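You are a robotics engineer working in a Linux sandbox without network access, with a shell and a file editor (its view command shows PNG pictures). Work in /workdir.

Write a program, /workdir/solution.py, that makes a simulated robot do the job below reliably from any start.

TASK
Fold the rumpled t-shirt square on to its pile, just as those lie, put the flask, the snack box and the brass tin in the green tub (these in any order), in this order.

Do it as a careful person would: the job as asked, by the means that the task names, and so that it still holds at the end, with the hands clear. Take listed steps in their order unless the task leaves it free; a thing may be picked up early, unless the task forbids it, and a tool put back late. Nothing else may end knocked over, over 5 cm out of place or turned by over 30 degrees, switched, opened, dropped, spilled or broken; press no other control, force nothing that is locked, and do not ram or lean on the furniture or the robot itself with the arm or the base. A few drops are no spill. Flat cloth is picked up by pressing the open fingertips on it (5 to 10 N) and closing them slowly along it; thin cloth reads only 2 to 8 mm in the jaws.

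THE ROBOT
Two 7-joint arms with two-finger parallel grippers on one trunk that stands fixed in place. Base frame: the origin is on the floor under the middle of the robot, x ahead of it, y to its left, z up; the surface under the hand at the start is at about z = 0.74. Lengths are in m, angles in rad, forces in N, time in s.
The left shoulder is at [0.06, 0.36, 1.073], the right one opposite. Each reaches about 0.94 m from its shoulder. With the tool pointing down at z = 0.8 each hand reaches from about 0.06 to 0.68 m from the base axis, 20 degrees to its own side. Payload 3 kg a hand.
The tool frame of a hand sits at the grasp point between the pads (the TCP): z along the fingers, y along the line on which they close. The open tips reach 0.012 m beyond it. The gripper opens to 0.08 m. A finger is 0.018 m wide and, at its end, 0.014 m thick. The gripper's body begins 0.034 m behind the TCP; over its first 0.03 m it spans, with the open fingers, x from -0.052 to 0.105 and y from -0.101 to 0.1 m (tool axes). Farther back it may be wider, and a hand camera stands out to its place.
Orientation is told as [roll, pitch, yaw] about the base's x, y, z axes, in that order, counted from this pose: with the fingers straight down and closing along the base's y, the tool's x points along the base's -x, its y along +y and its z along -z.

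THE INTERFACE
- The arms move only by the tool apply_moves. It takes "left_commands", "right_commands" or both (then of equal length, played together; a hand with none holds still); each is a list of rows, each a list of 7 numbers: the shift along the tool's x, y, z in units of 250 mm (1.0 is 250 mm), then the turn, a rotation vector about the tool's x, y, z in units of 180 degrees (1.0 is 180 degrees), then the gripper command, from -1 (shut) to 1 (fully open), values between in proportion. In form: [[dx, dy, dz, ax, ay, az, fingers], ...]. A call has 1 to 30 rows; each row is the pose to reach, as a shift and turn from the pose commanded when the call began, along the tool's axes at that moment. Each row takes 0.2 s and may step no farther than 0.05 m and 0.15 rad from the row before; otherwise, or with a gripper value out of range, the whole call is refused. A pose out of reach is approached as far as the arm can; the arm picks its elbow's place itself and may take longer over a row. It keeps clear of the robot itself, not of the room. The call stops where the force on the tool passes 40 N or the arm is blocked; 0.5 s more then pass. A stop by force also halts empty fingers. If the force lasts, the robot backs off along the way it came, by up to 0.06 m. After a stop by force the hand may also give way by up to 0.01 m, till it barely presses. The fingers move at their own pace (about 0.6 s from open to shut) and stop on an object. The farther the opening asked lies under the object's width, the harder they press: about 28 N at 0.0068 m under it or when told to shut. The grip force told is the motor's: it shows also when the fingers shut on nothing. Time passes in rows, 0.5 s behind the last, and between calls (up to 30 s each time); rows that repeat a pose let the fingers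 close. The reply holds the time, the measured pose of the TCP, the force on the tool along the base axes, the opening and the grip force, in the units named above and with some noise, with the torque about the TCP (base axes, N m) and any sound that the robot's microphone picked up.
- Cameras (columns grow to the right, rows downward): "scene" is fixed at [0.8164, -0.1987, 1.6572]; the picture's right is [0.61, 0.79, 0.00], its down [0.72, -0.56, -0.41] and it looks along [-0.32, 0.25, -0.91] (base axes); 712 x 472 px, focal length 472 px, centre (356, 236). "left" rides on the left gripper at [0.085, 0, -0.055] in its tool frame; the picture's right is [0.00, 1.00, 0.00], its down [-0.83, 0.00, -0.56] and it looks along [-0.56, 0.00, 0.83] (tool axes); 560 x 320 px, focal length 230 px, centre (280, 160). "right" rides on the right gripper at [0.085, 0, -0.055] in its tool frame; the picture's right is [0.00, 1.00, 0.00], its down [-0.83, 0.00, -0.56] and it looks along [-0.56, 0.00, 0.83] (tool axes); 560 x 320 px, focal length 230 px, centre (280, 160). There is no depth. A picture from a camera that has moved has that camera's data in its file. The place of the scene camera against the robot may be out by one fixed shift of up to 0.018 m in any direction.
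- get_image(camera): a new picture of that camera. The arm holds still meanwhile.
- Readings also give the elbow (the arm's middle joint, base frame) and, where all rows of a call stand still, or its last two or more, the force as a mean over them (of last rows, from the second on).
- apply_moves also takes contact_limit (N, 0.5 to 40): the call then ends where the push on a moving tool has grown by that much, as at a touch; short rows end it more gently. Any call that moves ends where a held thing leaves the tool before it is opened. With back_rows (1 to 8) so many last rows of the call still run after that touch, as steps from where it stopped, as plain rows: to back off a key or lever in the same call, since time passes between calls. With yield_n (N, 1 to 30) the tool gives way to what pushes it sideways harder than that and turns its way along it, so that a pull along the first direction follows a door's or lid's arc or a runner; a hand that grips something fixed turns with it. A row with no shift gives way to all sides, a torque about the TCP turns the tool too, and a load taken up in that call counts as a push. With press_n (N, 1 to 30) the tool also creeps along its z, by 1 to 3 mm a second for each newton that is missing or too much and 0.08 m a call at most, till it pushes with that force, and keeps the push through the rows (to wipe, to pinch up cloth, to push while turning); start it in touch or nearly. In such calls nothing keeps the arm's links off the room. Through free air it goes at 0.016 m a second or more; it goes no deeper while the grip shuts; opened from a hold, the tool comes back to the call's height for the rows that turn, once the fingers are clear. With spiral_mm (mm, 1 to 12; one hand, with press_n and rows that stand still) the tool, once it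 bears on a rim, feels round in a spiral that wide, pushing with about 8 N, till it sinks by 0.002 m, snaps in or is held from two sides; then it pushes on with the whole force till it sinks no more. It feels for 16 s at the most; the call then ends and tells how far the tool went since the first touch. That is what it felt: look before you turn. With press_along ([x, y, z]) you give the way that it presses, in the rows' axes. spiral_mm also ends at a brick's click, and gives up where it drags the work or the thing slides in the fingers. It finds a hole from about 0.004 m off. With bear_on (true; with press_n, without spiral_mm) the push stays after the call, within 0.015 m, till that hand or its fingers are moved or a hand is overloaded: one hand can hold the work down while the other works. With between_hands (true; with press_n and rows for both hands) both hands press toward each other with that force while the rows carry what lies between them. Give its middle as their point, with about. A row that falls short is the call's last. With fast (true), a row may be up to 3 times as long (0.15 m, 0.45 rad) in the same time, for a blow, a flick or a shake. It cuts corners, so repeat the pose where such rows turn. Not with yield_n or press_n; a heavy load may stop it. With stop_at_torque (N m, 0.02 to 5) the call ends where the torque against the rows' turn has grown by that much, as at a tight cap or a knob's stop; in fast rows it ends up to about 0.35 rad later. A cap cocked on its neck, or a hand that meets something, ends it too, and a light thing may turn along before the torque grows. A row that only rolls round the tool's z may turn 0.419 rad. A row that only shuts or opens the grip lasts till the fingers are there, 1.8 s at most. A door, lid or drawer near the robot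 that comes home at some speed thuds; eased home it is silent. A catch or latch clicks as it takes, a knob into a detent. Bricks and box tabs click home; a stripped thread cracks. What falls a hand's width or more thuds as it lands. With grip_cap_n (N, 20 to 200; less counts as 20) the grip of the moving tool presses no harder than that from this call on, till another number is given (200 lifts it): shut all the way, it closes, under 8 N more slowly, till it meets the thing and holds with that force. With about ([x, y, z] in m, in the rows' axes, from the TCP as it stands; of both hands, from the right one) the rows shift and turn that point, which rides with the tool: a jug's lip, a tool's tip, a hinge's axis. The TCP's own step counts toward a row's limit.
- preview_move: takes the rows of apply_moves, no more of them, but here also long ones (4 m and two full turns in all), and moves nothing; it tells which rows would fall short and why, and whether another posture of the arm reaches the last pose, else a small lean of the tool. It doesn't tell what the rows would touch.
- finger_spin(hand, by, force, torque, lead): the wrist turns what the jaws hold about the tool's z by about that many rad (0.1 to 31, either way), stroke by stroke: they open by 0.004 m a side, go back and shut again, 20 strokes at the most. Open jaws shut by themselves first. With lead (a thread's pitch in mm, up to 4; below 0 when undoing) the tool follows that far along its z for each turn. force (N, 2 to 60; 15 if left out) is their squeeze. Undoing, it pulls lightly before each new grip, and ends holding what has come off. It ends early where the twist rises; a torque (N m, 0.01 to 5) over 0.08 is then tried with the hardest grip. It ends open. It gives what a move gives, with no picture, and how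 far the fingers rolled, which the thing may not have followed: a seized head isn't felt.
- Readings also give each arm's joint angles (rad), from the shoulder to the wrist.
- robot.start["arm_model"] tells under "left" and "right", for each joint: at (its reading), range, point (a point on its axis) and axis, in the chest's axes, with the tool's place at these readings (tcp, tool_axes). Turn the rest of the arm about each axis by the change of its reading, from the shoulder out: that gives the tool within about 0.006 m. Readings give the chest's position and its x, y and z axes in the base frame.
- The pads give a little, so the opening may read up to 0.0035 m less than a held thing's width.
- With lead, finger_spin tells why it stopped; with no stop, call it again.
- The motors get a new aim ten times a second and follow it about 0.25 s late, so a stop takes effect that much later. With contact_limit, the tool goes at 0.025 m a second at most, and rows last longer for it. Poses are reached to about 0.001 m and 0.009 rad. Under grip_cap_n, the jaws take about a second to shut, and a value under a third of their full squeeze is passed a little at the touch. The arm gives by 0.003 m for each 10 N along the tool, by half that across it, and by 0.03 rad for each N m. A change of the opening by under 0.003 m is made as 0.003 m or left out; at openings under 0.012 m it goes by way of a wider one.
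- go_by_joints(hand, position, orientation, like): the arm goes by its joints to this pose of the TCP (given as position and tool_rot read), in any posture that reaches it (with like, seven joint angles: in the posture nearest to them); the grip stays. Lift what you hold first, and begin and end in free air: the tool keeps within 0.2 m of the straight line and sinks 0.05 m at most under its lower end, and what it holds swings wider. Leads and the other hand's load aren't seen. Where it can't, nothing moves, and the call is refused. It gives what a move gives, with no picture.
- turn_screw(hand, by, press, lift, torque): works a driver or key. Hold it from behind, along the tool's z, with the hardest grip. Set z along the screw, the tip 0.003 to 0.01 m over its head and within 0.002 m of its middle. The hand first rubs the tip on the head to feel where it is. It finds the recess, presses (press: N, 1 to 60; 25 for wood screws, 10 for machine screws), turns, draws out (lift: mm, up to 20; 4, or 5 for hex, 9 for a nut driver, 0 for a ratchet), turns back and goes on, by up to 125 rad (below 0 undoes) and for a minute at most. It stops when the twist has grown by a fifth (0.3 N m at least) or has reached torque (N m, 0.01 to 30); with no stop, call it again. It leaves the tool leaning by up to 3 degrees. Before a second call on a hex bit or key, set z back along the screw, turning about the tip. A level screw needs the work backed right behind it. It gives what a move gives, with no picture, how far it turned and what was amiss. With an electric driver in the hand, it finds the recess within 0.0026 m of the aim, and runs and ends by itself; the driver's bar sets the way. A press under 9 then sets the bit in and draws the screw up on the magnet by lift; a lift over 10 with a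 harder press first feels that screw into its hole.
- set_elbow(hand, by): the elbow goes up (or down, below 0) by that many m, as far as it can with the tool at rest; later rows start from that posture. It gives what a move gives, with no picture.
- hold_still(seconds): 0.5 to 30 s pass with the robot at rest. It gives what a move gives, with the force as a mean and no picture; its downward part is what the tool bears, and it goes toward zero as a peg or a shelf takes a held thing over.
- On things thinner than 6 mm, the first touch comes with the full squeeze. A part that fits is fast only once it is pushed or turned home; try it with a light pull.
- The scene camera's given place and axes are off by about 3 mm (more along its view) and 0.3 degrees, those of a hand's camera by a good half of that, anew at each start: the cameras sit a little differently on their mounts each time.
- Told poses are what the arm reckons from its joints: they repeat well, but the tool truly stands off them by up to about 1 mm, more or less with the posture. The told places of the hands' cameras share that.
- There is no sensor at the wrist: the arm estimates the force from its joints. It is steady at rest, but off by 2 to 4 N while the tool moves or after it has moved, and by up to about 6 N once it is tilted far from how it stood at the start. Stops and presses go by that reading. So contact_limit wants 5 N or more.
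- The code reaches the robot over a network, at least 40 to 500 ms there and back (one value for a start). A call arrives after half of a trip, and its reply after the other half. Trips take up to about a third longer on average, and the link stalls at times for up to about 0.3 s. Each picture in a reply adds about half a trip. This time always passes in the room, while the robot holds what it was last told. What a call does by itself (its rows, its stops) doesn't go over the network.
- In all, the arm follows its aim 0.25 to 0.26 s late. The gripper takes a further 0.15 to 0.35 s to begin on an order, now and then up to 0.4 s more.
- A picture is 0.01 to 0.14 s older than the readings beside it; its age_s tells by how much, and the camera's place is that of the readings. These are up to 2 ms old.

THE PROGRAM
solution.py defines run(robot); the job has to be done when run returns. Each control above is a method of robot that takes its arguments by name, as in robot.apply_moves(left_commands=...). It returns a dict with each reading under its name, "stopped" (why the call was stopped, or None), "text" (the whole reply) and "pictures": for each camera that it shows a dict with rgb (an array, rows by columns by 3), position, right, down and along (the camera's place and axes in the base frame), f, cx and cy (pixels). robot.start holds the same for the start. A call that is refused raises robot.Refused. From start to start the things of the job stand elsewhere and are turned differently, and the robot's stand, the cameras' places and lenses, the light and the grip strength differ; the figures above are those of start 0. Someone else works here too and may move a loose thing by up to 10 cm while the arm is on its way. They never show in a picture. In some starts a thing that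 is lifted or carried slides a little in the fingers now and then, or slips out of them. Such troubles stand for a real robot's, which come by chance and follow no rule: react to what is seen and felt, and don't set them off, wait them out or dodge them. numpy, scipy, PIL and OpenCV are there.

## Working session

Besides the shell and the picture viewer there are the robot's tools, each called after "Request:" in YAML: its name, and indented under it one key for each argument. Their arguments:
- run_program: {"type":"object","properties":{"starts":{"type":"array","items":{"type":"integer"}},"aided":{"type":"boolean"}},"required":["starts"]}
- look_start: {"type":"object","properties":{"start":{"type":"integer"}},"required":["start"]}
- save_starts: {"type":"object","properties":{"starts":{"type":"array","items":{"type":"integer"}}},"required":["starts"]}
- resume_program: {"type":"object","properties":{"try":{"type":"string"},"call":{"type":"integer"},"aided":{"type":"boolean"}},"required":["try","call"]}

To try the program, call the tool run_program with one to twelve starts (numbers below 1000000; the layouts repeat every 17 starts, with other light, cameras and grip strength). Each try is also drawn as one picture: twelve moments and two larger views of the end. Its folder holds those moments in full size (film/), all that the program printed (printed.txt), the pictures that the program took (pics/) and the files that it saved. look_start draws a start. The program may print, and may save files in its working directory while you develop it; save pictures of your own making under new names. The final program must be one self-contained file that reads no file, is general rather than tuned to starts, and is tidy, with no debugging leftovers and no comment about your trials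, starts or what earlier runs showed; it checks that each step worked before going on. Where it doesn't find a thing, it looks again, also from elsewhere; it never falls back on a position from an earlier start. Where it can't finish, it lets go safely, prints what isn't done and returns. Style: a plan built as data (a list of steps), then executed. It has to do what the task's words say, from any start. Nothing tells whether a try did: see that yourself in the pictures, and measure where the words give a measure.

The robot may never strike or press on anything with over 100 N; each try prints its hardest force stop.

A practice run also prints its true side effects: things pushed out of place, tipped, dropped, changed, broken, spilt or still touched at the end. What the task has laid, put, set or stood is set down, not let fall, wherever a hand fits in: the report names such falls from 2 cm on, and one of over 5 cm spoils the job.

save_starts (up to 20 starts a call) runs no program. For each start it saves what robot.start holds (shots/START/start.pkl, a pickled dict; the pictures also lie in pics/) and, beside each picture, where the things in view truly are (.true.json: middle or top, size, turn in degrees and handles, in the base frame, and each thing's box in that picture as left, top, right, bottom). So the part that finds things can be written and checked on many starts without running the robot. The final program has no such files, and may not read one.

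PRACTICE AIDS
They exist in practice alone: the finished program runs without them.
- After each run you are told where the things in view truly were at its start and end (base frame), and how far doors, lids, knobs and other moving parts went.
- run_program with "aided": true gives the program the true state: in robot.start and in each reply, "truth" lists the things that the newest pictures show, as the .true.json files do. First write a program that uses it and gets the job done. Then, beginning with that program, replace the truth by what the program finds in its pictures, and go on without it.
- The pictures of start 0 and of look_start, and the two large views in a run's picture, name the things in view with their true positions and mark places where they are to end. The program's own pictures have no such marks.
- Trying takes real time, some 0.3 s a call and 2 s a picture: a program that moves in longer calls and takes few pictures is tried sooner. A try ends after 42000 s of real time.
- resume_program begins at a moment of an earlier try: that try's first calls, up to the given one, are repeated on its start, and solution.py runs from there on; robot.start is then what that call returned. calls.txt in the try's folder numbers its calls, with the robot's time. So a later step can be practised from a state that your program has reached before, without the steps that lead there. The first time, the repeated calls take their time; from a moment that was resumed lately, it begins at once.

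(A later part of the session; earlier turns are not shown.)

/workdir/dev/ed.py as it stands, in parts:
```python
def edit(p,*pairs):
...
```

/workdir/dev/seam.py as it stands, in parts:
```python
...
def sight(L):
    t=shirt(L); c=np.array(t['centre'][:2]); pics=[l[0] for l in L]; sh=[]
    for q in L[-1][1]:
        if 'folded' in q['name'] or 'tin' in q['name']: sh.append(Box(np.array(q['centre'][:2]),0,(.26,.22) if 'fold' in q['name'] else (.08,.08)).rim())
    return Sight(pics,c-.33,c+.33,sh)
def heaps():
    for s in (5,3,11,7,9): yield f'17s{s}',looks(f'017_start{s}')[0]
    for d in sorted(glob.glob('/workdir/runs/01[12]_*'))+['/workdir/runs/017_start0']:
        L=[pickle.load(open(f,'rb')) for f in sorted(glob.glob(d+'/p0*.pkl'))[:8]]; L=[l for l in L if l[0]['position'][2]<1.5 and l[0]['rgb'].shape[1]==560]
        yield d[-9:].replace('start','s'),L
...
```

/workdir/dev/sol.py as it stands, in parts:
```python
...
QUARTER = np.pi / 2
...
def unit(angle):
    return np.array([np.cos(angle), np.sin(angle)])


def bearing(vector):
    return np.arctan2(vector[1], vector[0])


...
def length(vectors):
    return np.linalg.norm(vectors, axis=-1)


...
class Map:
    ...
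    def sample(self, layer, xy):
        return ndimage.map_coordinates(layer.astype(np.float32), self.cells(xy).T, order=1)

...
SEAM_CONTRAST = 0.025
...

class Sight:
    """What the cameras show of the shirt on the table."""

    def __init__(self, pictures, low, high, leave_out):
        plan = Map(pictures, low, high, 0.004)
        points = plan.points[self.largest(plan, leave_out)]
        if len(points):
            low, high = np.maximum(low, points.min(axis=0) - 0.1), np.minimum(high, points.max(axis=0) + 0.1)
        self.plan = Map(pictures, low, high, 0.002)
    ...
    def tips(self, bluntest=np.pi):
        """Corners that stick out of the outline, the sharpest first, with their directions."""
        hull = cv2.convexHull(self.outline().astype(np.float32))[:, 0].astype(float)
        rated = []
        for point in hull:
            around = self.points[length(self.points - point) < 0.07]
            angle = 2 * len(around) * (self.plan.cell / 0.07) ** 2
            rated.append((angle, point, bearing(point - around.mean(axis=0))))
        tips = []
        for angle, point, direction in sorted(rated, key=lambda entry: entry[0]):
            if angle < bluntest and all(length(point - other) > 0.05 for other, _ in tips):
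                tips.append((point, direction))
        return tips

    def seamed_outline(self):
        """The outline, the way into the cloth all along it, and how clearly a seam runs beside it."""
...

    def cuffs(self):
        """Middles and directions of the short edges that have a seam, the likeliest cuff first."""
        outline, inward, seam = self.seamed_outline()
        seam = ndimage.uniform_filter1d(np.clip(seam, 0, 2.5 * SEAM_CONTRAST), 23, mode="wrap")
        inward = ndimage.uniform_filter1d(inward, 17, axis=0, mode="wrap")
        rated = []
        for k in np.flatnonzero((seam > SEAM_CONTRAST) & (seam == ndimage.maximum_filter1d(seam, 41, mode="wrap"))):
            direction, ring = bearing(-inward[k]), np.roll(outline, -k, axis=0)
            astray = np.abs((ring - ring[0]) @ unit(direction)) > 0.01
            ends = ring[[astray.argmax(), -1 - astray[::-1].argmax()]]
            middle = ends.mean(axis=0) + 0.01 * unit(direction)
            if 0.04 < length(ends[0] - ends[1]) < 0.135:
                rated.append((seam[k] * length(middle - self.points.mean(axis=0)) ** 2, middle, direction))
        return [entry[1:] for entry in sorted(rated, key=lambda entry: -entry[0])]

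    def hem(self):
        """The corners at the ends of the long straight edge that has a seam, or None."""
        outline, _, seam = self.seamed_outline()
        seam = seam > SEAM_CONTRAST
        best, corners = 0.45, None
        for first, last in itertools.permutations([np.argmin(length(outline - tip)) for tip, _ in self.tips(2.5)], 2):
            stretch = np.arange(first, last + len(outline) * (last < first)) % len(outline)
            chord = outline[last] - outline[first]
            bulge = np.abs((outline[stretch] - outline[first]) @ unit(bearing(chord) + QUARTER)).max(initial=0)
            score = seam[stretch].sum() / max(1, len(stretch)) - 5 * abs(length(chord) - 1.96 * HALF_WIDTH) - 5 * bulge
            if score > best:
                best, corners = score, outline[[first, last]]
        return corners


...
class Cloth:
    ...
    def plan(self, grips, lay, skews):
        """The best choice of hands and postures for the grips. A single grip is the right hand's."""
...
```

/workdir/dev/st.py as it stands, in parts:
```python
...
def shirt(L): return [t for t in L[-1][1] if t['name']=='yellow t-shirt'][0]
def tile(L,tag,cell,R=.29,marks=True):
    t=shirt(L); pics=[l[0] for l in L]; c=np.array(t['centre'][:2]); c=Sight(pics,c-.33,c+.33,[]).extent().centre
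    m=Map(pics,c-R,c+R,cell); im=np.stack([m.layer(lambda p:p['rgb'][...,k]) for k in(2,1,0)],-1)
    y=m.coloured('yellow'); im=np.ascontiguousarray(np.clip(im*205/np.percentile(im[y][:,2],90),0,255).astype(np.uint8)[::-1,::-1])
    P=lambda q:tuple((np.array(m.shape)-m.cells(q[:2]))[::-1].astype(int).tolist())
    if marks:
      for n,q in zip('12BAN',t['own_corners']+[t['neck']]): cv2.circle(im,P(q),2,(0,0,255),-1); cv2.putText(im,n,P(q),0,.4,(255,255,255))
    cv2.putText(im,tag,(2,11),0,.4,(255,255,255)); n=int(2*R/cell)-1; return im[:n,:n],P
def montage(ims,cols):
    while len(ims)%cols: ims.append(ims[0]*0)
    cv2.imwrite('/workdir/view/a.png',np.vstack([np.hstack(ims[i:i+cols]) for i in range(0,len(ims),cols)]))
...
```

```bash
cd /workdir; cat src/5_cloth.py src/6_plan.py
```

```text
# ---------------------------------------------------------------------------------------------
# Handling the cloth: pinch it, let it hang, and draw it down on to the table or the pile.
# ---------------------------------------------------------------------------------------------

PINCH_OPENING = 0.03
IN_FINGERS = 0.015
LAYER = 0.003
FIRM_PINCH = 0.0021
RELEASE_LEAN = 0.4
CATCH_BEARING = -1.3

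# inward: the direction on the table that is to point at the other hand once the cloth hangs
# along: the hand's place then, from the middle of the line that the cloth hangs from
Grip = namedtuple("Grip", "xy inward closing layers along")
# axis: of that line; forward: the way the hands go last; upright: share of the lift that is
# straight up; track: rows of x, y, height and how far the cloth's top has lain down (-1 to 1)
Lay = namedtuple("Lay", "axis forward upright track")


class Cloth:
    """Takes up the cloth with one hand or both, and lays it down again."""

    def __init__(self, rig):
        self.rig = rig

    def carried(self, hand, xy, height, yaw, tilt):
        """Ways of the shut hand: tilted further where its reach needs that, and clear of the table."""
        tilt = tilt + self.rig.arms[hand].reach_tilt(tips_at(xy, height, yaw, tilt, 0.0))
        ways = tips_at(xy, height, yaw, tilt, 0.0)
        ways[..., 2] = np.maximum(ways[..., 2], TABLE + 0.012 - (axes_of(ways)[..., 2, :] @ HAND_CORNERS.T).min(axis=-1))
        return ways

    def laying(self, hand, lay, along, yaw, splay):
        """The ways of a hand through a lay, and those on which it then leaves the cloth."""
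        track = np.array(lay.track, float) + [*(along * unit(lay.axis)), 0, 0]
        away = [track[-1] + [*(ahead * unit(lay.forward)), up, 0]
                for ahead, up in ((0.02, 0.004), (0.04, 0.03), (0.04, 0.08))]
        rows = np.vstack([track, away])
        tilt = -RELEASE_LEAN * rows[:, 3:] * unit(lay.forward) - splay * np.sign(along) * unit(lay.axis)
        ways = self.carried(hand, rows[:, :2], rows[:, 2], yaw, tilt)
        ways[-3:, 6] = 0.02
        return ways[:-3], ways[-3:]

    def options(self, hand, grip, middle, swing, lay, skews):
        """A hand's ways of coming down on a grip, lifting it with a swing, and laying it."""
        outward = lay.axis + np.pi * (grip.along < 0)
        turn = swing + wrap(outward + np.pi - grip.inward - swing)
        share = np.r_[0, np.linspace(0, 1, 7)][:, None]
        radius = (1 - share) * length(grip.xy - middle) + share * abs(grip.along)
        xy = (1 - share) * middle + share * lay.track[0][:2] + radius * unit(outward - (1 - share[:, 0]) * swing).T
        height = np.r_[0.04, lay.track[0][2] * np.minimum(1, lay.upright + 1.2 * share[1:, 0])]
        steps = np.array([0.07, 0.022, 0.011, 0.005, 0]) + 0.002 + LAYER * (grip.layers - 1)
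        options = []
        for skew, pitch, splay in itertools.product(skews, (0, 0.15, -0.15, 0.3, -0.3, -0.55), (0, 0.15, 0.3, 0.45)):
            for yaw in usable_yaws(hand, grip.closing + skew - QUARTER, np.pi):
                down = tips_at(grip.xy, steps, yaw, pitch * unit(yaw), PINCH_OPENING)
                turns = share[:, 0] * turn
                tilt = share * splay * unit(grip.inward + turns).T + (1 - share) * pitch * unit(yaw + turns).T
                up = self.carried(hand, xy, height, yaw + turns, tilt)
                options.append(Option([down[:1], down[1:], up, *self.laying(hand, lay, grip.along, yaw + turn, splay)],
                                      4 * abs(skew) + 3 * abs(pitch) + 2 * splay + 0.1 * abs(yaw)))
        return options

    def plan(self, grips, lay, skews):
        """The best choice of hands and postures for the grips. A single grip is the right hand's."""
        middle = np.mean([grip.xy for grip in grips], axis=0)
        if len(grips) == 1:
            return self.rig.choose({"right": self.options("right", grips[0], middle, 0.0, lay, skews)})
        choices = [Choice({}, {}, np.inf)]
        for held in (dict(zip(HANDS, grips)), dict(zip(HANDS, grips[::-1]))):
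            first = wrap(bearing(held["left"].xy - middle) - QUARTER)
            last = wrap(lay.axis - QUARTER * np.sign(held["left"].along))
            if max(abs(first), abs(last)) < 2.0:
                choices.append(self.rig.choose({hand: self.options(hand, grip, middle, last - first, lay, skews)
                                                for hand, grip in held.items()}))
        return min(choices, key=lambda choice: choice.cost)

    def best(self, candidates, skews=(0.0,)):
        """Of candidates given as cost, grips and lay: the best one's choice and lay, or two Nones."""
        least, best = np.inf, (None, None)
        for cost, grips, lay in sorted(candidates, key=lambda candidate: candidate[0]):
            if cost < least:
                choice = self.plan(grips, lay, skews)
                if choice.cost < TOO_COSTLY and cost + choice.cost < least:
                    least, best = cost + choice.cost, (choice, lay)
        return best

    def holding(self, hands):
        return all(self.rig.width(hand) > 0.0006 for hand in hands)

    def pinch(self, choice):
        """Press the open fingertips on the cloth and shut them. Tells whether all hands hold."""
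        rig = self.rig
        idle = {hand: rig.force(hand)[2] for hand in choice.legs}
        rig.play(choice, 1)
        empty = list(choice.legs)
        for attempt in range(3):
            for _ in range(4):
                lacks = {hand: 8 + 4 * attempt - abs(rig.force(hand)[2] - idle[hand]) for hand in empty}
                if all(-6 < lack < 4 for lack in lacks.values()):
                    break
                rig.move({hand: [rig.changed(hand, (0, 0, -0.00035 * lack))] for hand, lack in lacks.items()})
            rig.move({hand: [rig.changed(hand, opening=0.0)] for hand in empty})
            empty = [hand for hand in empty if rig.width(hand) < FIRM_PINCH / (1 + attempt // 2)]
            if not empty:
                return True
            rig.move({hand: [rig.changed(hand, opening=PINCH_OPENING)] for hand in empty})
        return False

    def lift(self, choice):
        """Pinch the cloth and lift it. If that fails, let go and tell so."""
        self.rig.begin(choice)
        if self.pinch(choice) and self.rig.play(choice, 2) and self.holding(choice.legs):
            return True
        self.let_go(choice.legs)
        return False

    def lay(self, layings, pace):
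        """Lay the cloth down and leave it. Tells whether it was held to the end."""
        rig = self.rig
        if not (rig.move({hand: ways for hand, (ways, _) in layings.items()}, step=pace) and self.holding(layings)):
            self.let_go(layings)
            return False
        rig.move({hand: [rig.changed(hand, opening=away[0, 6])] for hand, (_, away) in layings.items()})
        rig.move({hand: away for hand, (_, away) in layings.items()}, step=0.02)
        return True

    def handle(self, choice, pace=0.035):
        return self.lift(choice) and self.lay({hand: legs[3:] for hand, legs in choice.legs.items()}, pace)

    def let_go(self, hands):
        """Draw whatever is still held down toward the middle of the table, and open the hands."""
        rig = self.rig
        middle = np.mean([rig.aim[hand][:3] for hand in hands], axis=0)
        if middle[2] > TABLE + 0.13:
            shift = 0.2 * unit(bearing([0.6, 0.0] - middle[:2]))
            rig.move({hand: [self.carried(hand, rig.aim[hand][:2] + shift, np.float64(0.09), rig.aim[hand][3],
                                          rig.aim[hand][4:6].clip(-0.3, 0.3))] for hand in hands})
        rig.move({hand: [rig.changed(hand, opening=0.05)] for hand in hands})
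        rig.move({hand: [rig.changed(hand, (0, 0, 0.08))] for hand in hands})

    @staticmethod
    def catching(tip, tilt):
        """The left hand's ways of coming up under a tip that hangs in the air."""
        at = way(tip, tip[2] + 0.016, CATCH_BEARING, tilt * unit(CATCH_BEARING), 0.042)
        return np.array([at - [*(back * unit(CATCH_BEARING)), below, 0, 0, 0, 0]
                         for back, below in ((0.12, 0.06), (0.01, 0.055), (0, 0))])

    def catch(self, lay):
        """With the left hand, take the sleeve that hangs lowest from the right hand."""
        rig = self.rig
        top = rig.aim["right"][:3]
        views = np.array([way(top[:2] - 0.3 * unit(yaw), top[2] - 0.43, yaw, 1.2 * unit(yaw))
                          for yaw in CATCH_BEARING + np.array([-0.5, 0, 0.5])])
        views[:, :3] -= axes_of(views) @ CAMERA_ON_TOOL
        laying = self.laying("left", lay, 0.22, CATCH_BEARING, 0.15)
        choice = rig.choose({"left": [Option([views, self.catching(top - [0, 0, 0.44], tilt), *laying], 8 * (1.9 - tilt))
                                      for tilt in (1.9, 1.75, 1.6, 1.45)]})
        rig.swing_out("left", 0.0)
        rig.enter(choice)
        for _ in range(4):
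            pictures = []
            for view in views:
                rig.move({"left": [view]})
                pictures.append(rig.picture("left"))
            tip = hanging_sleeve(pictures, top)
            if tip is None:
                return False
            ways = self.catching(tip, length(choice.legs["left"][1][0, 4:6]))
            if rig.move({"left": ways}):
                rig.move({"left": [rig.changed("left", opening=0.0)]})
                if rig.width("left") > 0.001:
                    return True
            rig.move({"left": ways[::-1]})
        return False


# ---------------------------------------------------------------------------------------------
# Spreading and folding the shirt.
# ---------------------------------------------------------------------------------------------

HANG = np.array([0.56, -0.12, 0.72])
HAND_RANGE = (0.28, 0.92)
SKEWS = (0.0, 0.4, -0.4, 0.8, -0.8)
FLAT_ENOUGH, DOUBLED_ENOUGH, FRONT_SHOWS = 0.86, 0.89, 0.022


class Shirt:
    """The shirt: what it looks like now, and the moves that take it a stage on."""

    def __init__(self, rig, bench):
        self.rig, self.bench, self.cloth = rig, bench, Cloth(rig)
        self.sight = None

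    def take_in(self, pictures):
        shadows = []
        for name, picture in itertools.product(("pile", "brass tin"), pictures):
            box, top = self.rig.obstacles[name]
            eye, rim = np.array(picture["position"]), box.rim(0.016)
            raised = eye[:2] + (rim - eye[:2]) * (eye[2] - TABLE) / (eye[2] - top)
            shadows.append(cv2.convexHull(np.vstack([rim, raised]).astype(np.float32))[:, 0])
        self.sight = Sight(pictures, self.bench.low + 0.005, self.bench.high, shadows)
        if self.sight.area > 0.005:
            self.bench.shirt = self.sight.extent()
        return self.sight.whole

    def find(self):
        if not self.take_in(self.bench.overview):
            self.search()

    def search(self):
        if not self.take_in(self.bench.look_over()):
            self.take_in(self.bench.look_over(-0.12) + self.bench.look_over(0.12))
        if self.sight.area < 0.005:
            raise Trouble("the shirt is not to be seen")

    def look(self):
        centre = self.bench.shirt.centre
        for offsets, height in (([0.0], 0.44), ([-0.14, 0.14], 0.5)):
            if self.take_in(self.rig.look_down(centre + np.outer(offsets, [1, 0]), height)):
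                return
        self.search()

    def face_up(self, lie, z=TABLE + 0.003):
        """The lie, set right by the collar, if the collar's front shows; else None."""
        picture, = self.rig.look_down([lie.place([0, 0.03])], z - TABLE + 0.3)
        contrast, neck = find_collar(picture, lie, z)
        return lie._replace(neck=neck) if contrast > FRONT_SHOWS else None

    def prepare(self, candidates, skews=(0.0,)):
        """The best of the candidates. The shirt is looked for next where that one lays it."""
        choice, lay = self.cloth.best(candidates, skews)
        if choice:
            self.bench.shirt = Box(np.mean([lay.track[1][:2], lay.track[-1][:2]], axis=0), 0.0, (0.3, 0.3))
        return choice, lay

    def along_table(self, forward, drop):
        """The lay, toward the robot or away from it, of cloth that hangs by `drop`."""
        near, back = self.bench.low[0], -np.cos(forward)
        end = max(0.41, near + 0.045) if back > 0 else max(0.79, near + 0.42)
        start = np.clip(end + back * (drop + 0.11), *HAND_RANGE)
        return Lay(QUARTER, forward, 0.4, [(x, -0.02, height, laid) for x, height, laid in (
            (np.clip(start, 0.5, 0.66), drop + 0.04, 0), (start, drop + 0.03, 0),
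            (end + back * 0.1, 0.08, 0.3), (end, 0.012, 1))])

    def hang_and_spread(self):
        """Hang the shirt by a sleeve, take the other one too, and lay out what hangs between."""
        lay = self.along_table(np.pi, 0.33)
        up = lay._replace(upright=0.5, track=[(*(HANG + [0, 0.22, 0]), 0)] + lay.track)
        grips = [Grip(self.sight.foothold(tip, direction), direction + np.pi, direction, 1.5, -0.22)
                 for tip, direction in self.sight.cuffs()[:2] + self.sight.tips()]
        choice, _ = self.prepare([(9 * rank, [grip], up) for rank, grip in enumerate(grips)], SKEWS)
        if not choice:
            raise Trouble("no corner of the shirt is in reach")
        if self.cloth.lift(choice):
            hands = HANDS if self.cloth.catch(lay) else ("right",)
            span = np.clip(length(self.rig.aim["left"][:3] - self.rig.aim["right"][:3]) - 0.01, 0.2, 0.5)
            if "left" not in hands:
                self.rig.go_home(["left"])
            self.cloth.lay({hand: self.cloth.laying(hand, lay, SIDE[hand] * span / 2, self.rig.aim[hand][3], 0.15)
                            for hand in hands}, 0.04)

    def spread_by(self, corners, closings, drop, turn_over=None):
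        """Lift the shirt by two corners and lay it out. False if the arms cannot do that."""
        ends = [self.sight.foothold(corner, closing) for corner, closing in zip(corners, closings)]
        span, axis = length(ends[0] - ends[1]) + 0.004, bearing(ends[0] - ends[1])
        body_side = np.sign((self.sight.points.mean(axis=0) - ends[0]) @ unit(axis - QUARTER))
        candidates = []
        for sense, forward in itertools.product((1, -1), (np.pi, 0.0)):
            grips = [Grip(xy, axis + np.pi * (1 - k), closing, 1.3, sense * span * (0.5 - k))
                     for k, (xy, closing) in enumerate(zip(ends, closings))]
            if turn_over in (None, sense * body_side * np.cos(forward) > 0):
                candidates.append((abs(wrap(axis - sense * QUARTER)) + 5 * (forward == 0), grips,
                                   self.along_table(forward, drop)))
        choice, _ = self.prepare(candidates, SKEWS[:3])
        if choice:
            self.cloth.handle(choice, 0.04)
        return bool(choice)

    def spread_by_hem(self, corners, turn_over=None):
        return self.spread_by(corners, [bearing(corners[0] - corners[1]) + QUARTER] * 2, LENGTH - 0.01, turn_over)

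    def spread_by_sleeves(self):
        """After a lay by a sleeve and a hem corner, the other sleeve shows its cuff."""
        tips = self.sight.tips(2.2)
        for cuff in self.sight.cuffs()[:2] if tips else []:
            other = max(tips, key=lambda tip: length(tip[0] - cuff[0]))
            if cuff[0][0] > other[0][0] + 0.1 and length(other[0] - cuff[0]) > 0.38:
                return self.spread_by(*zip(cuff, other), 0.33)
        return False

    def double(self, lie):
        """Lift the flat shirt by its middle line and lay it down doubled, the collar's half on top."""
        ends = [self.sight.foothold(lie.place([side * (HALF_WIDTH - 0.011), CREASE]), lie.heading, 0.022, 6)
                for side in (1, -1)]
        span = length(ends[0] - ends[1]) + 0.003
        grips = [Grip(xy, lie.heading + side * QUARTER, lie.heading, 1, side * span / 2)
                 for side, xy in zip((1, -1), ends)]
        candidates = []
        for forward, x in itertools.product((QUARTER, -QUARTER), (0.0, -0.04, 0.04)):
            middle = np.array([max(0.56, self.bench.low[0] + 0.2) + x, PILE_STAND[1] + 0.25])
            track = [(*(middle + (CREASE / 2 - short) * unit(forward)), height, laid) for short, height, laid in (
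                (0.25, 0.25, 0), (0.25, 0.225, 0), (0.075, 0.06, 0.5), (IN_FINGERS, 0.015, 1))]
            candidates.append((12 * (forward < 0) + 30 * abs(x), grips, Lay(forward - QUARTER, forward, 1.0, track)))
        choice, _ = self.prepare(candidates)
        if choice:
            self.cloth.handle(choice, 0.03)
        return bool(choice)

    def spread_and_double(self):
        """Work on the shirt, whatever it looks like, until it lies doubled with its front up."""
        moves = ["none"]
        for _ in range(14):
            self.look()
            if moves[-1] == "double":
                lie, match = self.sight.fit(DOUBLED)
                if match > DOUBLED_ENOUGH and self.face_up(lie):
                    return
            lie, match = self.sight.fit(FLAT)
            if match > FLAT_ENOUGH:
                hem, front = lie.place([[HALF_WIDTH, LENGTH], [-HALF_WIDTH, LENGTH]]), self.face_up(lie)
                if front and self.double(front):
                    moves.append("double")
                    continue
                done = self.spread_by_hem(hem, not front) and "turn"
            else:
                hem = self.sight.hem() if moves[-1] not in ("hem", "turn") else None
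                done = hem is not None and (self.spread_by_hem(hem, False) or self.spread_by_hem(hem, True)) and "hem"
                done = done or moves[-1] == "hang" and self.spread_by_sleeves() and "sleeves"
            if not done:
                self.hang_and_spread()
            moves.append(done or "hang")
        raise Trouble("the shirt could not be spread")

    def fold_onto_pile(self):
        """Lift the doubled shirt by one side's fold line and lay it on the pile in a Z.

        The far side comes down first, the middle is laid back over it, and the side that hangs
        from the hands goes under last.
        """
        self.look()
        lie, match = self.sight.fit(DOUBLED)
        front = self.face_up(lie)
        if match < DOUBLED_ENOUGH or not front:
            raise Trouble("the shirt no longer lies doubled")
        across = unit(lie.heading + QUARTER)
        lie = lie._replace(neck=lie.neck + across * ((front.neck - lie.neck) @ across))
        pile, top = self.rig.obstacles["pile"]
        collar, free = pile.heading, 2 * SIDE_FOLD - IN_FINGERS
        middle = lie.place([0, CREASE / 2 - 0.005])
        candidates = []
        for side in (1, -1):
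            ends = [self.sight.foothold(lie.place([side * SIDE_FOLD, down]), lie.heading + QUARTER, 0.024, 6)
                    for down in (0.042, CREASE)]
            grips = [Grip(xy, lie.heading + np.pi * k, lie.heading + QUARTER, 2, (middle - xy) @ unit(lie.heading))
                     for k, xy in enumerate(ends)]
            forward = collar + side * QUARTER
            track = [(*(pile.centre - (SIDE_FOLD + past) * unit(forward)), top - TABLE + height, laid)
                     for past, height, laid in (
                         (-0.21, 0.36, 0), (-0.21, 0.35, 0), (0.09, 0.075, -0.3), (0.13, 0.06, -0.3), (0.03, 0.15, 0),
                         (-0.005, 0.158, 0.3), (0.045 - free, 0.05, 1), (-free, 0.022, 1))]
            candidates.append((0.0, grips, Lay(collar, forward, 0.9, track)))
        choice, _ = self.prepare(candidates)
        if not choice or not self.cloth.handle(choice, 0.028):
            raise Trouble("the shirt was not laid on the pile")
        self.bench.shirt = None
        self.bench.note("pile", pile, TABLE + 0.016)


# ---------------------------------------------------------------------------------------------
# The plan.
# ---------------------------------------------------------------------------------------------

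# needs: the step that has to have worked before this one is tried
Step = namedtuple("Step", "title action needs")


def make_plan(bench, shirt):
    def look_over():
        bench.survey()
        shirt.find()

    return [
        Step("look over the table", look_over, None),
        Step("make room", bench.clear_room, "look over the table"),
        Step("spread and double the shirt", shirt.spread_and_double, "make room"),
        Step("fetch the pile", bench.fetch_pile, "spread and double the shirt"),
        Step("fold the shirt on to the pile", shirt.fold_onto_pile, "fetch the pile"),
        Step("put the pile back", bench.put_pile_back, "look over the table"),
        Step("put the tub back", bench.put_tub_back, "look over the table"),
        Step("put the snack box in the tub", lambda: bench.put_in_tub("snack box"), "look over the table"),
        Step("put the brass tin in the tub", lambda: bench.put_in_tub("brass tin"), "look over the table"),
        Step("put the flask in the tub", lambda: bench.put_in_tub("flask"), "look over the table"),
        Step("take the hands away", bench.rig.go_home, None),
    ]


def run(robot):
    rig = Rig(robot)
    bench = Bench(rig)
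    done = {None}
    for step in make_plan(bench, Shirt(rig, bench)):
        try:
            if step.needs not in done:
                raise Trouble(f"'{step.needs}' has to come first")
            step.action()
            done.add(step.title)
        except (Trouble, robot.Refused) as trouble:
            print(f"Not done: {step.title} ({trouble})")
```

```bash
cd /workdir; ls dev runs; cat dev/hook.py dev/e_full.py dev/seam.py build.sh; cat /tmp/v.py
```

```text
dev:
both.sh
cat.py
data.py
e_end.py
e_full.py
e_gap.py
e_push.py
e_survey.py
ed.py
fake.py
fits.py
fitview.py
hems.py
hook.py
k_all.py
k_cloth.py
k_cloth_v.py
k_end.py
k_things.py
k_v.py
kin.py
lay.py
lg.sh
looks.py
mk.sh
old
ortho.py
pv.py
seam.py
sheet.py
sol.py
st.py
top.py
tr.py
xlib.py

runs:
002_start1
003_start1
004_start0
004_start5
004_start6
005_start22
005_start39
005_start5
005_start56
005_start73
005_start90
006_start22
006_start39
006_start5
007_start22
007_start39
007_start5
007_start56
008_start56
009_start56
010_start56
011_start0
011_start1
011_start2
011_start3
011_start4
011_start5
011_start6
011_start7
011_start8
012_start10
012_start11
012_start12
012_start13
012_start14
012_start15
012_start16
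012_start9
013_start1
013_start12
013_start22
013_start3
013_start5
013_start9
014_start56
015_start56
016_start22
016_start39
016_start5
017_start0
017_start11
017_start3
017_start5
017_start7
017_start9
018_start22
018_start39
018_start5


# ======================= development only =======================
import pickle as _pickle, time as _time, os as _os
def LOG(*a):
    with open('log.txt','a') as f: print(*a,file=f)
class Proxy:
    def __init__(s,robot):
        s.r=robot; s.start=robot.start; s.Refused=robot.Refused; s.n=0; s.calls=0; s.t0=_time.time(); s.truth={t['name']:t for t in robot.start.get('truth') or []}
    def __getattr__(s,name):
        def call(**kw):
            import sys
            fr=sys._getframe(1); names=[]
            while fr and len(names)<4:
                n=fr.f_code.co_name
                if n not in('move','play','picture','run','<dictcomp>','<listcomp>','<module>'): names.append(n)
                fr=fr.f_back
            s.calls+=1
            try: r=getattr(s.r,name)(**kw)
            except s.Refused as e: LOG(s.calls,'REFUSED',name,names,e); s.calls-=1; raise
            for t in r.get('truth') or []: s.truth[t['name']]=t
            if name=='get_image':
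                s.n+=1; c=kw['camera']; _pickle.dump((r['pictures'][c],list(s.truth.values())),open(f'p{s.n:03d}.pkl','wb')); LOG(s.calls,f'PIC p{s.n:03d}',c,'<'.join(names[:3])); return r
            ex=[l[:90] for l in r['text'].split('\n') if not l.startswith(('left_','right_','chest','time:','stops so far')) and 'joints allow' not in l and l.strip()]
            hs=[h for h in HANDS if h+'_commands' in kw or kw.get('hand')==h]
            LOG(s.calls,f"t={r['time']:.1f}/{_time.time()-s.t0:.0f}",'<'.join(names[:2]),'J' if name=='go_by_joints' else len(kw.get('left_commands') or kw.get('right_commands') or []),*[f"|{h[0]} {' '.join('%.3f'%v for v in r[h+'_position'])} F{' '.join('%.0f'%v for v in r[h+'_wrist_force'][:2])} {r[h+'_wrist_force'][2]:.1f} w{r[h+'_width']*1000:.1f} g{r[h+'_finger_force']:.0f}" for h in hs],*(['!!',ex] if ex or r['stopped'] else []))
            _pickle.dump({k:v for k,v in r.items() if k not in('pictures','text')},open('readings.pk','ab'))
            return r
        return call
def variant():
    for k in range(100):
        try: _os.close(_os.open(f'/tmp/var/{k}',_os.O_CREAT|_os.O_EXCL)); LOG('VARIANT',k); open(f'VARIANT_{k}','w'); return k
        except FileExistsError: pass
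_begin=Rig.begin
def _logged_begin(self,choice):
    LOG('  choice %.1f'%choice.cost,{h:np.round(l[0][0][3:6],2).tolist() for h,l in choice.legs.items()}); _begin(self,choice)
Rig.begin=_logged_begin
def face_down(robot):
    t=robot.truth['yellow t-shirt']; c=np.array(t['own_corners'])[:,:2]; d=(c[0]+c[1]-c[2]-c[3]); v=c[3]-c.mean(0); return d[0]*v[1]-d[1]*v[0]>0
def tlog(robot,tag):
    t=robot.truth.get('yellow t-shirt'); LOG('##',tag,t and ' '.join('(%.3f %.3f %.3f)'%tuple(q) for q in t['own_corners']+[t['neck']]),t and t['top_z'])
LIMIT=95*60
def _wrap(cls,name,fmt):
    f=getattr(cls,name)
    def g(*a,**k):
        r=f(*a,**k); LOG('  #',name,fmt(r,a)); return r
    setattr(cls,name,g)
_wrap(Sight,'fit',lambda r,a:('FLAT' if a[1] is FLAT else 'DBL',r[0].neck.round(3).tolist(),round(wrap(r[0].heading),2),round(r[1],3),'area %.3f'%a[0].area))
_wrap(Sight,'hem',lambda r,a:None if r is None else r.round(3).tolist())
for _n in('spread_by_hem','spread_by_sleeves','double'): _wrap(Shirt,_n,lambda r,a:r)
_wrap(Cloth,'pinch',lambda r,a:r); _wrap(Cloth,'catch',lambda r,a:r); _wrap(Cloth,'lay',lambda r,a:r)
_wrap(Bench,'see',lambda r,a:(a[1],r.centre.round(3).tolist(),round(r.heading,2)))
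_fc=find_collar
def find_collar(*a,**k):
    r=_fc(*a,**k); LOG('  # collar %.3f'%r[0],np.round(r[1],3).tolist()); return r
_lt=hanging_sleeve
def hanging_sleeve(*a):
    r=_lt(*a); LOG('  # lowest',None if r is None else r.round(3).tolist()); return r
_look=Shirt.look
def _l(s):
    if _time.time()-s.rig.robot.t0>LIMIT and 'pile' not in s.bench.homes: raise Trouble('time limit')
    _look(s); tlog(s.rig.robot,'look down=%s'%(face_down(s.rig.robot) if s.rig.robot.truth else '?'))
Shirt.look=_l
_mp=make_plan
def make_plan(bench,shirt):
    def w(st):
        def f():
            LOG('## STEP',st.title)
            try: st.action()
            except Trouble as e: LOG('## TROUBLE',e); raise
            except bench.rig.robot.Refused: raise
            except Exception:
                import traceback; LOG('## CRASH',traceback.format_exc()); raise Trouble('crash')
        return st._replace(action=f)
    return [w(s) for s in _mp(bench,shirt)]
_run=run
def run(robot): _run(Proxy(robot))
import sys,glob; sys.path.insert(0,'/workdir/dev')
from st import *
import looks as LK
def sight(L):
    t=shirt(L); c=np.array(t['centre'][:2]); pics=[l[0] for l in L]; sh=[]
    for q in L[-1][1]:
        if 'folded' in q['name'] or 'tin' in q['name']: sh.append(Box(np.array(q['centre'][:2]),0,(.26,.22) if 'fold' in q['name'] else (.08,.08)).rim())
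    return Sight(pics,c-.33,c+.33,sh)
def heaps():
    for s in (5,3,11,7,9): yield f'17s{s}',looks(f'017_start{s}')[0]
    for d in sorted(glob.glob('/workdir/runs/01[12]_*'))+['/workdir/runs/017_start0']:
        L=[pickle.load(open(f,'rb')) for f in sorted(glob.glob(d+'/p0*.pkl'))[:8]]; L=[l for l in L if l[0]['position'][2]<1.5 and l[0]['rgb'].shape[1]==560]
        yield d[-9:].replace('start','s'),L
def others():
    for tag,L in sets(['017_start5','017_start3','017_start11','017_start7','017_start9']): yield tag,L
    for f in sorted(glob.glob('/workdir/runs/007*/*laid*pkl')): yield f[15:-10].replace('_start','s'),[pickle.load(open(f,'rb'))]
#!/bin/bash
# build.sh final | build.sh exp.py
cd /workdir; rm -rf /tmp/var; mkdir -p /tmp/var; chmod 777 /tmp/var
cat src/[0-9]*.py > dev/sol.py
if [ "$1" = final ]; then cp dev/sol.py solution.py; else cat dev/sol.py dev/hook.py "$1" > solution.py; fi
python3 -m py_compile solution.py
import sys; sys.path.insert(0,'/workdir/dev')
from seam import *
ims=[]
for tag,L in heaps():
    t=shirt(L); c=np.array(t['centre'][:2]); A=np.array(t['own_corners'][3][:2]); res=[]
    tb=find_table([l[0] for l in L]) if len(L)>4 else None
    for l in L:
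        if length(np.array(l[0]['position'][:2])-c)<.3:
            S=sight([l])
            if S.whole: res.append([int(1000*length(q-A)) for q,_ in S.cuffs()])
    pile=[q for q in L[-1][1] if 'folded' in q['name']]
    print(tag,[int(1000*length(q-A)) for q,_ in sight(L).cuffs()],'single',res,'' if tb is None or not pile else ((np.r_[tb]-np.tile(pile[0]['centre'][:2],2))*1000).astype(int))
for tag,L in others():
    S=sight(L); im,P=tile(L,tag,.0027); im=im.copy(); h=S.hem()
    if h is not None: cv2.line(im,P(h[0]),P(h[1]),(0,255,0))
    for k,(q,d) in enumerate(S.cuffs()): cv2.arrowedLine(im,P(q),P(q+.04*unit(d)),[(255,0,255),(255,255,0),(255,0,0)][min(k,2)],2)
    ims.append(im)
montage(ims,8)
```

```bash
cd /workdir; cat dev/st.py dev/ed.py dev/both.sh dev/k_all.py; cat dev/kin.py
```

```text
"""st.py cols cell RUN[:idx] ... : ortho views of every Shirt.look, with true corners (1,2 hem; A,B sleeves; N neck)"""
import sys,re,pickle; sys.path.insert(0,'/workdir/dev')
from sol import *
def looks(run):
    out=[]; cur=[]
    for l in open(f'/workdir/runs/{run}/log.txt'):
        m=re.search(r'PIC (p\d+) \w+ (\S+)',l)
        if m and ('<look<' in m[2] or 'search' in m[2]): cur.append(m[1])
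        if l.startswith('## look'): out.append(cur); cur=[]
    return [[pickle.load(open(f'/workdir/runs/{run}/{p}.pkl','rb')) for p in c] for c in out if c]
def shirt(L): return [t for t in L[-1][1] if t['name']=='yellow t-shirt'][0]
def tile(L,tag,cell,R=.29,marks=True):
    t=shirt(L); pics=[l[0] for l in L]; c=np.array(t['centre'][:2]); c=Sight(pics,c-.33,c+.33,[]).extent().centre
    m=Map(pics,c-R,c+R,cell); im=np.stack([m.layer(lambda p:p['rgb'][...,k]) for k in(2,1,0)],-1)
    y=m.coloured('yellow'); im=np.ascontiguousarray(np.clip(im*205/np.percentile(im[y][:,2],90),0,255).astype(np.uint8)[::-1,::-1])
    P=lambda q:tuple((np.array(m.shape)-m.cells(q[:2]))[::-1].astype(int).tolist())
    if marks:
      for n,q in zip('12BAN',t['own_corners']+[t['neck']]): cv2.circle(im,P(q),2,(0,0,255),-1); cv2.putText(im,n,P(q),0,.4,(255,255,255))
    cv2.putText(im,tag,(2,11),0,.4,(255,255,255)); n=int(2*R/cell)-1; return im[:n,:n],P
def montage(ims,cols):
    while len(ims)%cols: ims.append(ims[0]*0)
    cv2.imwrite('/workdir/view/a.png',np.vstack([np.hstack(ims[i:i+cols]) for i in range(0,len(ims),cols)]))
def sets(args):
    for a in args:
        d,_,sel=a.partition(':'); LL=looks(d)
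        for i in ([int(c,36) for c in sel] or range(1,len(LL))): yield f"{d.replace('_start','s')}#{i}",LL[i]
if __name__=='__main__':
    montage([tile(L,tag,float(sys.argv[2]))[0] for tag,L in sets(sys.argv[3:])],int(sys.argv[1]))
def edit(p,*pairs):
    p='/workdir/src/'+p if '/' not in p else p
    s=open(p).read()
    for a,b in pairs:
        if isinstance(a,tuple):
            i=s.index(a[0]); j=s.index(a[1],i) if a[1] else len(s); s=s[:i]+b+s[j:]
        else:
            assert a in s,a; s=s.replace(a,b)
    open(p,'w').write(s)
#!/bin/bash
cd /workdir; cat src/[0-9]*.py > dev/sol.py; cd dev; export OMP_NUM_THREADS=1 OPENBLAS_NUM_THREADS=1
(timeout 570 python3 -u $1 0 1 2 3 4 5 6 7 8 > /tmp/a.txt 2>&1 & timeout 570 python3 -u $1 9 10 11 12 13 14 15 16 > /tmp/b.txt 2>&1; wait); cat /tmp/a.txt /tmp/b.txt | cut -c1-${2:-330}
from kin import *
import kin,io,contextlib
for n in map(int,sys.argv[1:]):
    r=Kin(n); t=time.time(); rig=Rig(r); bench=Bench(rig); sh=Shirt(rig,bench); o=io.StringIO()
    with contextlib.redirect_stdout(o):
      try:
        bench.survey(); sh.find(); bench.clear_room(); o.truncate(0); o.seek(0); near=bench.low[0]; t0=r.t
        sh.look(); sh.hang_and_spread(); e=max(.41,near+.045)-.02
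        def see(c): r.cloth=c; bench.shirt=Box(np.vstack(c).mean(0),0,(.4,.4)); sh.look()
        see([np.array([[e,.22],[e+.28,.1],[e+.17,-.1],[e+.22,-.22],[e,-.24]])]); print(sh.spread_by_hem(np.array([[e,.22],[e+.28,.1]])))
        see([np.array([[e,.14],[e+.32,.14],[e+.32,-.17],[e,-.17]])]); print(sh.spread_by_hem(np.array([[e+.32,.14],[e+.32,-.17]])))
        H=[[HALF_WIDTH, LENGTH], [-HALF_WIDTH, LENGTH]]
        for neck,h in(([e+.41,-.02],np.pi),([max(.76,near+.42)-.39,-.02],0)):
            see(flat(neck,h)); L=sh.sight.fit(FLAT)[0]; print('| flip',sh.spread_by_hem(L.place(H),True)); see(flat(neck,h)); print(sh.double(L))
        bench.shirt=Box(np.array([.58,.12]),0,(.5,.22)); r.cloth=[]; bench.fetch_pile(); p=bench.things['pile']
        for sg in(1,-1):
            bench.note('pile',p); see(doubled([max(.56,near+.2),PILE_STAND[1]+.25-sg*CREASE/2],sg*QUARTER)); print('|')
            try: sh.fold_onto_pile()
            except Trouble as e: print('TROUBLE')
        r.cloth=[]; bench.shirt=None; bench.note('pile',p,TABLE+.001); bench.put_pile_back()
      except Trouble as e: print('TROUBLE',e)
    print(n,'near %.2f'%near,' '.join(o.getvalue().replace('spread_by_','').replace('fold_onto_','').replace('True','').replace('hang_and_spread','hang').replace('slide_pile','P').split()),'t=%.0f cpu %.0f'%(r.t-t0,time.time()-t))
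"""kinematic stand-in for the robot, to catch errors offline"""
import pickle,numpy as np,sys,cv2,time
sys.path.insert(0,'/workdir/dev')
import sol
from sol import *
from data import survey
RGB={'tub':(30,110,40),'flask':(30,60,170),'snack box':(190,60,40),'brass tin':(190,140,30),'pile':(190,140,20)}
class Kin:
    class Refused(Exception): pass
    def __init__(s,n):
        s.start=pickle.load(open(f'/workdir/shots/{n}/start.pkl','rb')); s.t=0
        T=survey(n)[1]; c=lambda k:np.array(T[k]['centre'][:2]); h=lambda k:np.radians(T[k]['yaw'])+QUARTER
        s.th={k:Box(c(m),h(m),KINDS[k].patch) for k,m in {'tub':'green tub','flask':'flask','snack box':'snack box','brass tin':'brass tin','pile':'folded yellow t-shirt'}.items()}
        p=s.th['pile'].centre; s.low=np.array([p[0]-.245,p[1]+1.055-1.4]); s.high=s.low+[.72,1.4]
        hc=c('yellow t-shirt'); s.cloth=[hc+np.array([[.1,.07],[0,.11],[-.1,.06],[-.16,-.02],[-.08,-.05],[.03,-.11],[.1,-.08]])]
        s.arms={k:Arm(s.start['arm_model'][k],np.array(s.start['chest position'])) for k in HANDS}
        s.q={k:np.array(s.start[k+'_joint angles']) for k in HANDS}; s.w={k:.08 for k in HANDS}; s.held={k:None for k in HANDS}; s.script=[]
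        s.pose={k:(np.array(s.start[k+'_position']),Rotation.from_euler('xyz',s.start[k+'_tool_rot']).as_matrix()@FINGERS_DOWN) for k in HANDS}
    def reply(s):
        r={'stopped':None,'text':'','time':s.t}
        for k in HANDS:
            p,R=s.pose[k]; r[k+'_position']=list(p); r[k+'_tool_rot']=list(Rotation.from_matrix(R@FINGERS_DOWN).as_euler('xyz')); r[k+'_width']=s.w[k]; r[k+'_joint angles']=list(s.q[k]); r[k+'_wrist_force']=[0,0,max(0,.757-p[2])*3300]
        return r
    def apply_moves(s,**kw):
        for k in HANDS:
            rows=kw.get(k+'_commands')
            if not rows: continue
            p0,R0=s.pose[k]; assert len(rows)<=30
            for r in np.array(rows):
                p=p0+R0@r[:3]*.25; R=R0@Rotation.from_rotvec(r[3:6]*np.pi).as_matrix(); pp,PR=s.pose[k]
                assert length(p-pp)<=.05 and Rotation.from_matrix(PR.T@R).magnitude()<=.15,(length(p-pp),Rotation.from_matrix(PR.T@R).magnitude())
                s.pose[k]=(p,R); q,miss=s.arms[k].follow(s.q[k][None],way_of(p,R,np.zeros(7))[None],3); s.q[k]=q[0]
                if miss[0]>.004: print('  MISS',k,p.round(3),miss.round(3))
                w=(r[6]+1)*.04; h=s.held[k]
                if h in s.th:
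                    a=wrap(bearing(R[:2,1])-bearing(PR[:2,1])); b=s.th[h]; s.th[h]=Box(p[:2]+spun(b.centre-pp[:2],a),b.heading+a,b.sides)
                if w<.001 and not h:
                    s.held[k]='cloth'; s.w[k]=.003
                    for n in SMALL_THINGS+('tub',):
                        if (abs(s.th[n].gap(p[:2]))<.012 if n=='tub' else length(s.th[n].centre-p[:2])<.012): s.held[k]=n; s.w[k]=GRASPS[n].width; break
                elif w>.001:
                    s.w[k]=w; s.held[k]=None
                    if h=='cloth' and 'cloth' not in s.held.values() and s.script: s.cloth=s.script.pop(0)
                b=s.th['pile']
                if w>.07 and p[2]<.775 and b.gap(p[:2])<.012 and b.gap(p[:2])<b.gap(pp[:2]): s.th['pile']=b._replace(centre=b.centre+p[:2]-pp[:2])
        s.t+=.5+.2*len(kw.get('left_commands') or kw.get('right_commands')); return s.reply()
    def go_by_joints(s,hand,position,orientation,like):
        s.q[hand]=np.array(like); s.pose[hand]=(np.array(position),Rotation.from_euler('xyz',orientation).as_matrix()@FINGERS_DOWN); s.t+=5; return s.reply()
    def get_image(s,camera):
        p,R=s.pose[camera]; pic=dict(position=p+R@CAMERA_ON_TOOL,right=R@[0,1,0],down=R@[-.8285,0,-.56],along=R@[-.56,0,.8285],f=230,cx=280,cy=160)
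        im=np.full((320,560,3),(120,110,100),np.uint8)
        def poly(xy,z,col,z2=None):
            P=np.stack(in_picture(pic,xy,z),1)
            if z2: P=cv2.convexHull(np.vstack([P,np.stack(in_picture(pic,xy,z2),1)]).astype(np.float32))[:,0]
            if np.abs(P).max()<5000: cv2.fillPoly(im,[np.int32(P*16)],col,shift=4)
        v,u=np.indices((320,560)); xy=on_plane(pic,np.c_[u.ravel(),v.ravel()],TABLE); im[((xy>s.low)&(xy<s.high)).all(1).reshape(320,560)]=(80,110,135)
        for c in s.cloth:
            if len(c)>2: poly(c,TABLE+.003,(190,140,20))
        for n in('pile','tub')+SMALL_THINGS[::-1]:
            K=KINDS[n]; b=s.th[n]; xy=b.rim() if n not in('flask','brass tin') else b.centre+unit(np.arange(16)*np.pi/8).T*K.patch[0]/2
            poly(xy,TABLE+K.height,RGB[n],TABLE+K.height-K.coloured)
        pic['rgb']=im; return {'pictures':{camera:pic}}
SHAPE=both_halves([[0,0],[.048,-.01],[.13,.028],[.25,.085],[.197,.175],[.157,.16],[.156,.41]])
def flat(neck,h): return [Lie(np.array(neck),h).place(SHAPE)]
def doubled(neck,h): L=Lie(np.array(neck),h); return [L.place(np.minimum(SHAPE,[9,CREASE])),L.place(DOUBLED)]
sol.hanging_sleeve=lambda p,top: top-[.03*np.sin(top[0]*999),-.03,.44]
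sol.find_collar=lambda p,lie,z,search=0:(.04+.001*np.cos(lie.heading+np.pi),lie.neck)
_b=Rig.enter
def b(self,c):
    import inspect; n=[f.function for f in inspect.stack()[1:7] if f.function not in('begin','lift','handle','hh','spread_by')]
    if n[0]!='look_down' or c.cost>3: print('   ',n[0],'%.1f'%c.cost,{h[0]:l[1][-1][:6].round(2).tolist() for h,l in c.legs.items()} if VERB and n[0]!='look_down' else '')
    _b(self,c)
Rig.enter=b; VERB=False
def explain(rig,c):
    paths={}
    for h,l in c.legs.items():
        w=np.vstack(l); paths[h]=np.concatenate([rig.raised(h,w[0])[::-1],w,rig.raised(h,w[-1])])
    d=subdivided(paths,.06,.3); tr={}; print('  cost %.1f'%c.cost)
    for h in HANDS:
        arm=rig.arms[h]
        if h not in d: tr[h]=arm.balls(arm.posture(rig.waiting(h,c.postures[h])[None],0))[0]; continue
        q=c.postures[h][None]; rows=[]; T=[]
        for k,w in enumerate(d[h]):
            cost,t=arm.rehearse(q,w[None,None],list(rig.obstacles.values()),rig.wall); q0=q; q,m=arm.follow(q,w[None]); T.append(t[0,0]); rows.append((cost[0],k,w,q[0],m[0],np.abs(q-q0).max()))
        tr[h]=np.array(T); c0,k,w,q,m,j=max(rows,key=lambda r:r[0]); mg=np.minimum(q-arm.low,arm.high-q)
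        print('   ',h,'%.1f at %d/%d'%(c0,k,len(rows)),w[:6].round(2),'miss %.0f margin j%d %.2f elbow %.2f jump %.2f'%(m*1000,mg.argmin()+1,mg.min(),q[3],j),'pinch',c.legs[h][1][-1][:6].round(2))
    g=length(tr['left'][:,:,None]-tr['right'][:,None])-BALL_RADII-BALL_RADII[:,None]; print('    gap %.3f'%g.min(),np.unravel_index(g.argmin(),g.shape))
_pl=Cloth.plan
def pl(s,*a):
    c=_pl(s,*a)
    if VERB and c.cost>VERB: explain(s.rig,c)
    return c
Cloth.plan=pl
_h=Cloth.handle
def hh(s,c,*a):
    print('[%s]'%','.join('%.2f/%.2f'%tuple(c.legs[h][3][-1][:2]) for h in HANDS))
    return _h(s,c,*a)
Cloth.handle=hh
```

```bash
cd /workdir; python3 - <<'E'
import sys; sys.path.insert(0,'dev')
from ed import edit
edit('3_shirt.py',(('    def cuffs(self):','    def hem(self):'),'''    def cuffs(self):
        """Middles and directions of the short end edges that have a seam, the likeliest cuff first."""
        outline, _, seam = self.seamed_outline()
        seam = np.clip(seam, 0, 2.5 * SEAM_CONTRAST)
        centre, rated = self.points.mean(axis=0), []
        for k in range(0, len(outline), 3):
            ring = np.roll(outline, -k, axis=0)
            direction = bearing(ring[11] - ring[-11]) + QUARTER
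            direction += np.pi * (self.plan.sample(self.cloth, ring[:1] + 0.008 * unit(direction))[0] > 0.5)
            behind = (ring[0] - ring) @ unit(direction)
            first, last = -1 - np.argmax(np.abs(behind[::-1]) > 0.01), np.argmax(np.abs(behind) > 0.01)
            middle = ring[[first, last]].mean(axis=0) + 0.01 * unit(direction)
            clearness = seam[np.arange(k + first + 6, k + last - 5) % len(seam)]
            ends_there = min(behind[first - 15], behind[(last + 15) % len(ring)]) > 0.02
            if 0.045 < length(ring[first] - ring[last]) < 0.135 and ends_there and clearness.mean() > SEAM_CONTRAST:
                rated.append((clearness.mean() * length(middle - centre) ** 2 / (0.03 + length(middle - ring[0])),
                              middle, direction))
        return apart(sorted(rated, key=lambda entry: -entry[0]), 0.07)

'''),
('''        tips = []
        for angle, point, direction in sorted(rated, key=lambda entry: entry[0]):
            if angle < bluntest and all(length(point - other) > 0.05 for other, _ in tips):
                tips.append((point, direction))
        return tips
''','''        return apart(sorted((entry for entry in rated if entry[0] < bluntest), key=lambda entry: entry[0]), 0.05)
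'''),
('''class Sight:''','''def apart(rated, distance):
    """Of entries (rating, point, direction), point and direction of those not near an earlier one."""
    kept = []
    for _, point, direction in rated:
        if all(length(point - other) > distance for other, _ in kept):
            kept.append((point, direction))
    return kept


class Sight:'''))
E
cat src/[0-9]*.py > dev/sol.py; time python3 /tmp/v.py
```

```text
17s5 [205, 31] single [] 
17s3 [138, 33] single [] 
17s11 [31] single [] 
17s7 [] single [] 
17s9 [] single [] 
11_s0 [28] single [[151, 28]] 
11_s1 [156, 25] single [[156, 25]] 
11_s2 [25] single [[23]] 
11_s3 [31] single [] 
11_s4 [29, 150] single [[203, 130]] 
11_s5 [208, 30] single [] 
11_s6 [31] single [[28]] 
11_s7 [28] single [[28]] 
11_s8 [206] single [] 
2_s10 [162, 31] single [] 
2_s11 [30] single [] 
2_s12 [197, 26] single [[26]] 
2_s13 [204, 182, 151] single [] 
2_s14 [30] single [[26]] 
2_s15 [179, 25] single [[179, 25]] 
2_s16 [203, 27] single [] 
12_s9 [28] single [[24]] 
17_s0 [151, 31] single [[155, 28]] [-240 -345  479 1045]
real	0m8.770s
user	0m8.566s
sys	0m0.434s
```

```bash
cd /workdir; cat > /tmp/v2.py <<'E'
import sys; sys.path.insert(0,'/workdir/dev')
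from seam import *
ims=[]
for tag,L in heaps():
    t=shirt(L); 
    S=sight(L); im,P=tile(L,tag,.0014,R=.2); im=im.copy()
    for k,(q,d) in enumerate(S.cuffs()): cv2.arrowedLine(im,P(q),P(q+.03*unit(d)),[(255,0,255),(255,255,0),(255,0,0)][min(k,2)],1)
    for k,(q,d) in enumerate(S.tips()[:2]): cv2.circle(im,P(q),5,[(0,255,0),(0,120,0)][k],1)
    ims.append(im)
montage(ims,6)
E
python3 /tmp/v2.py
```

```text
(no output)
```

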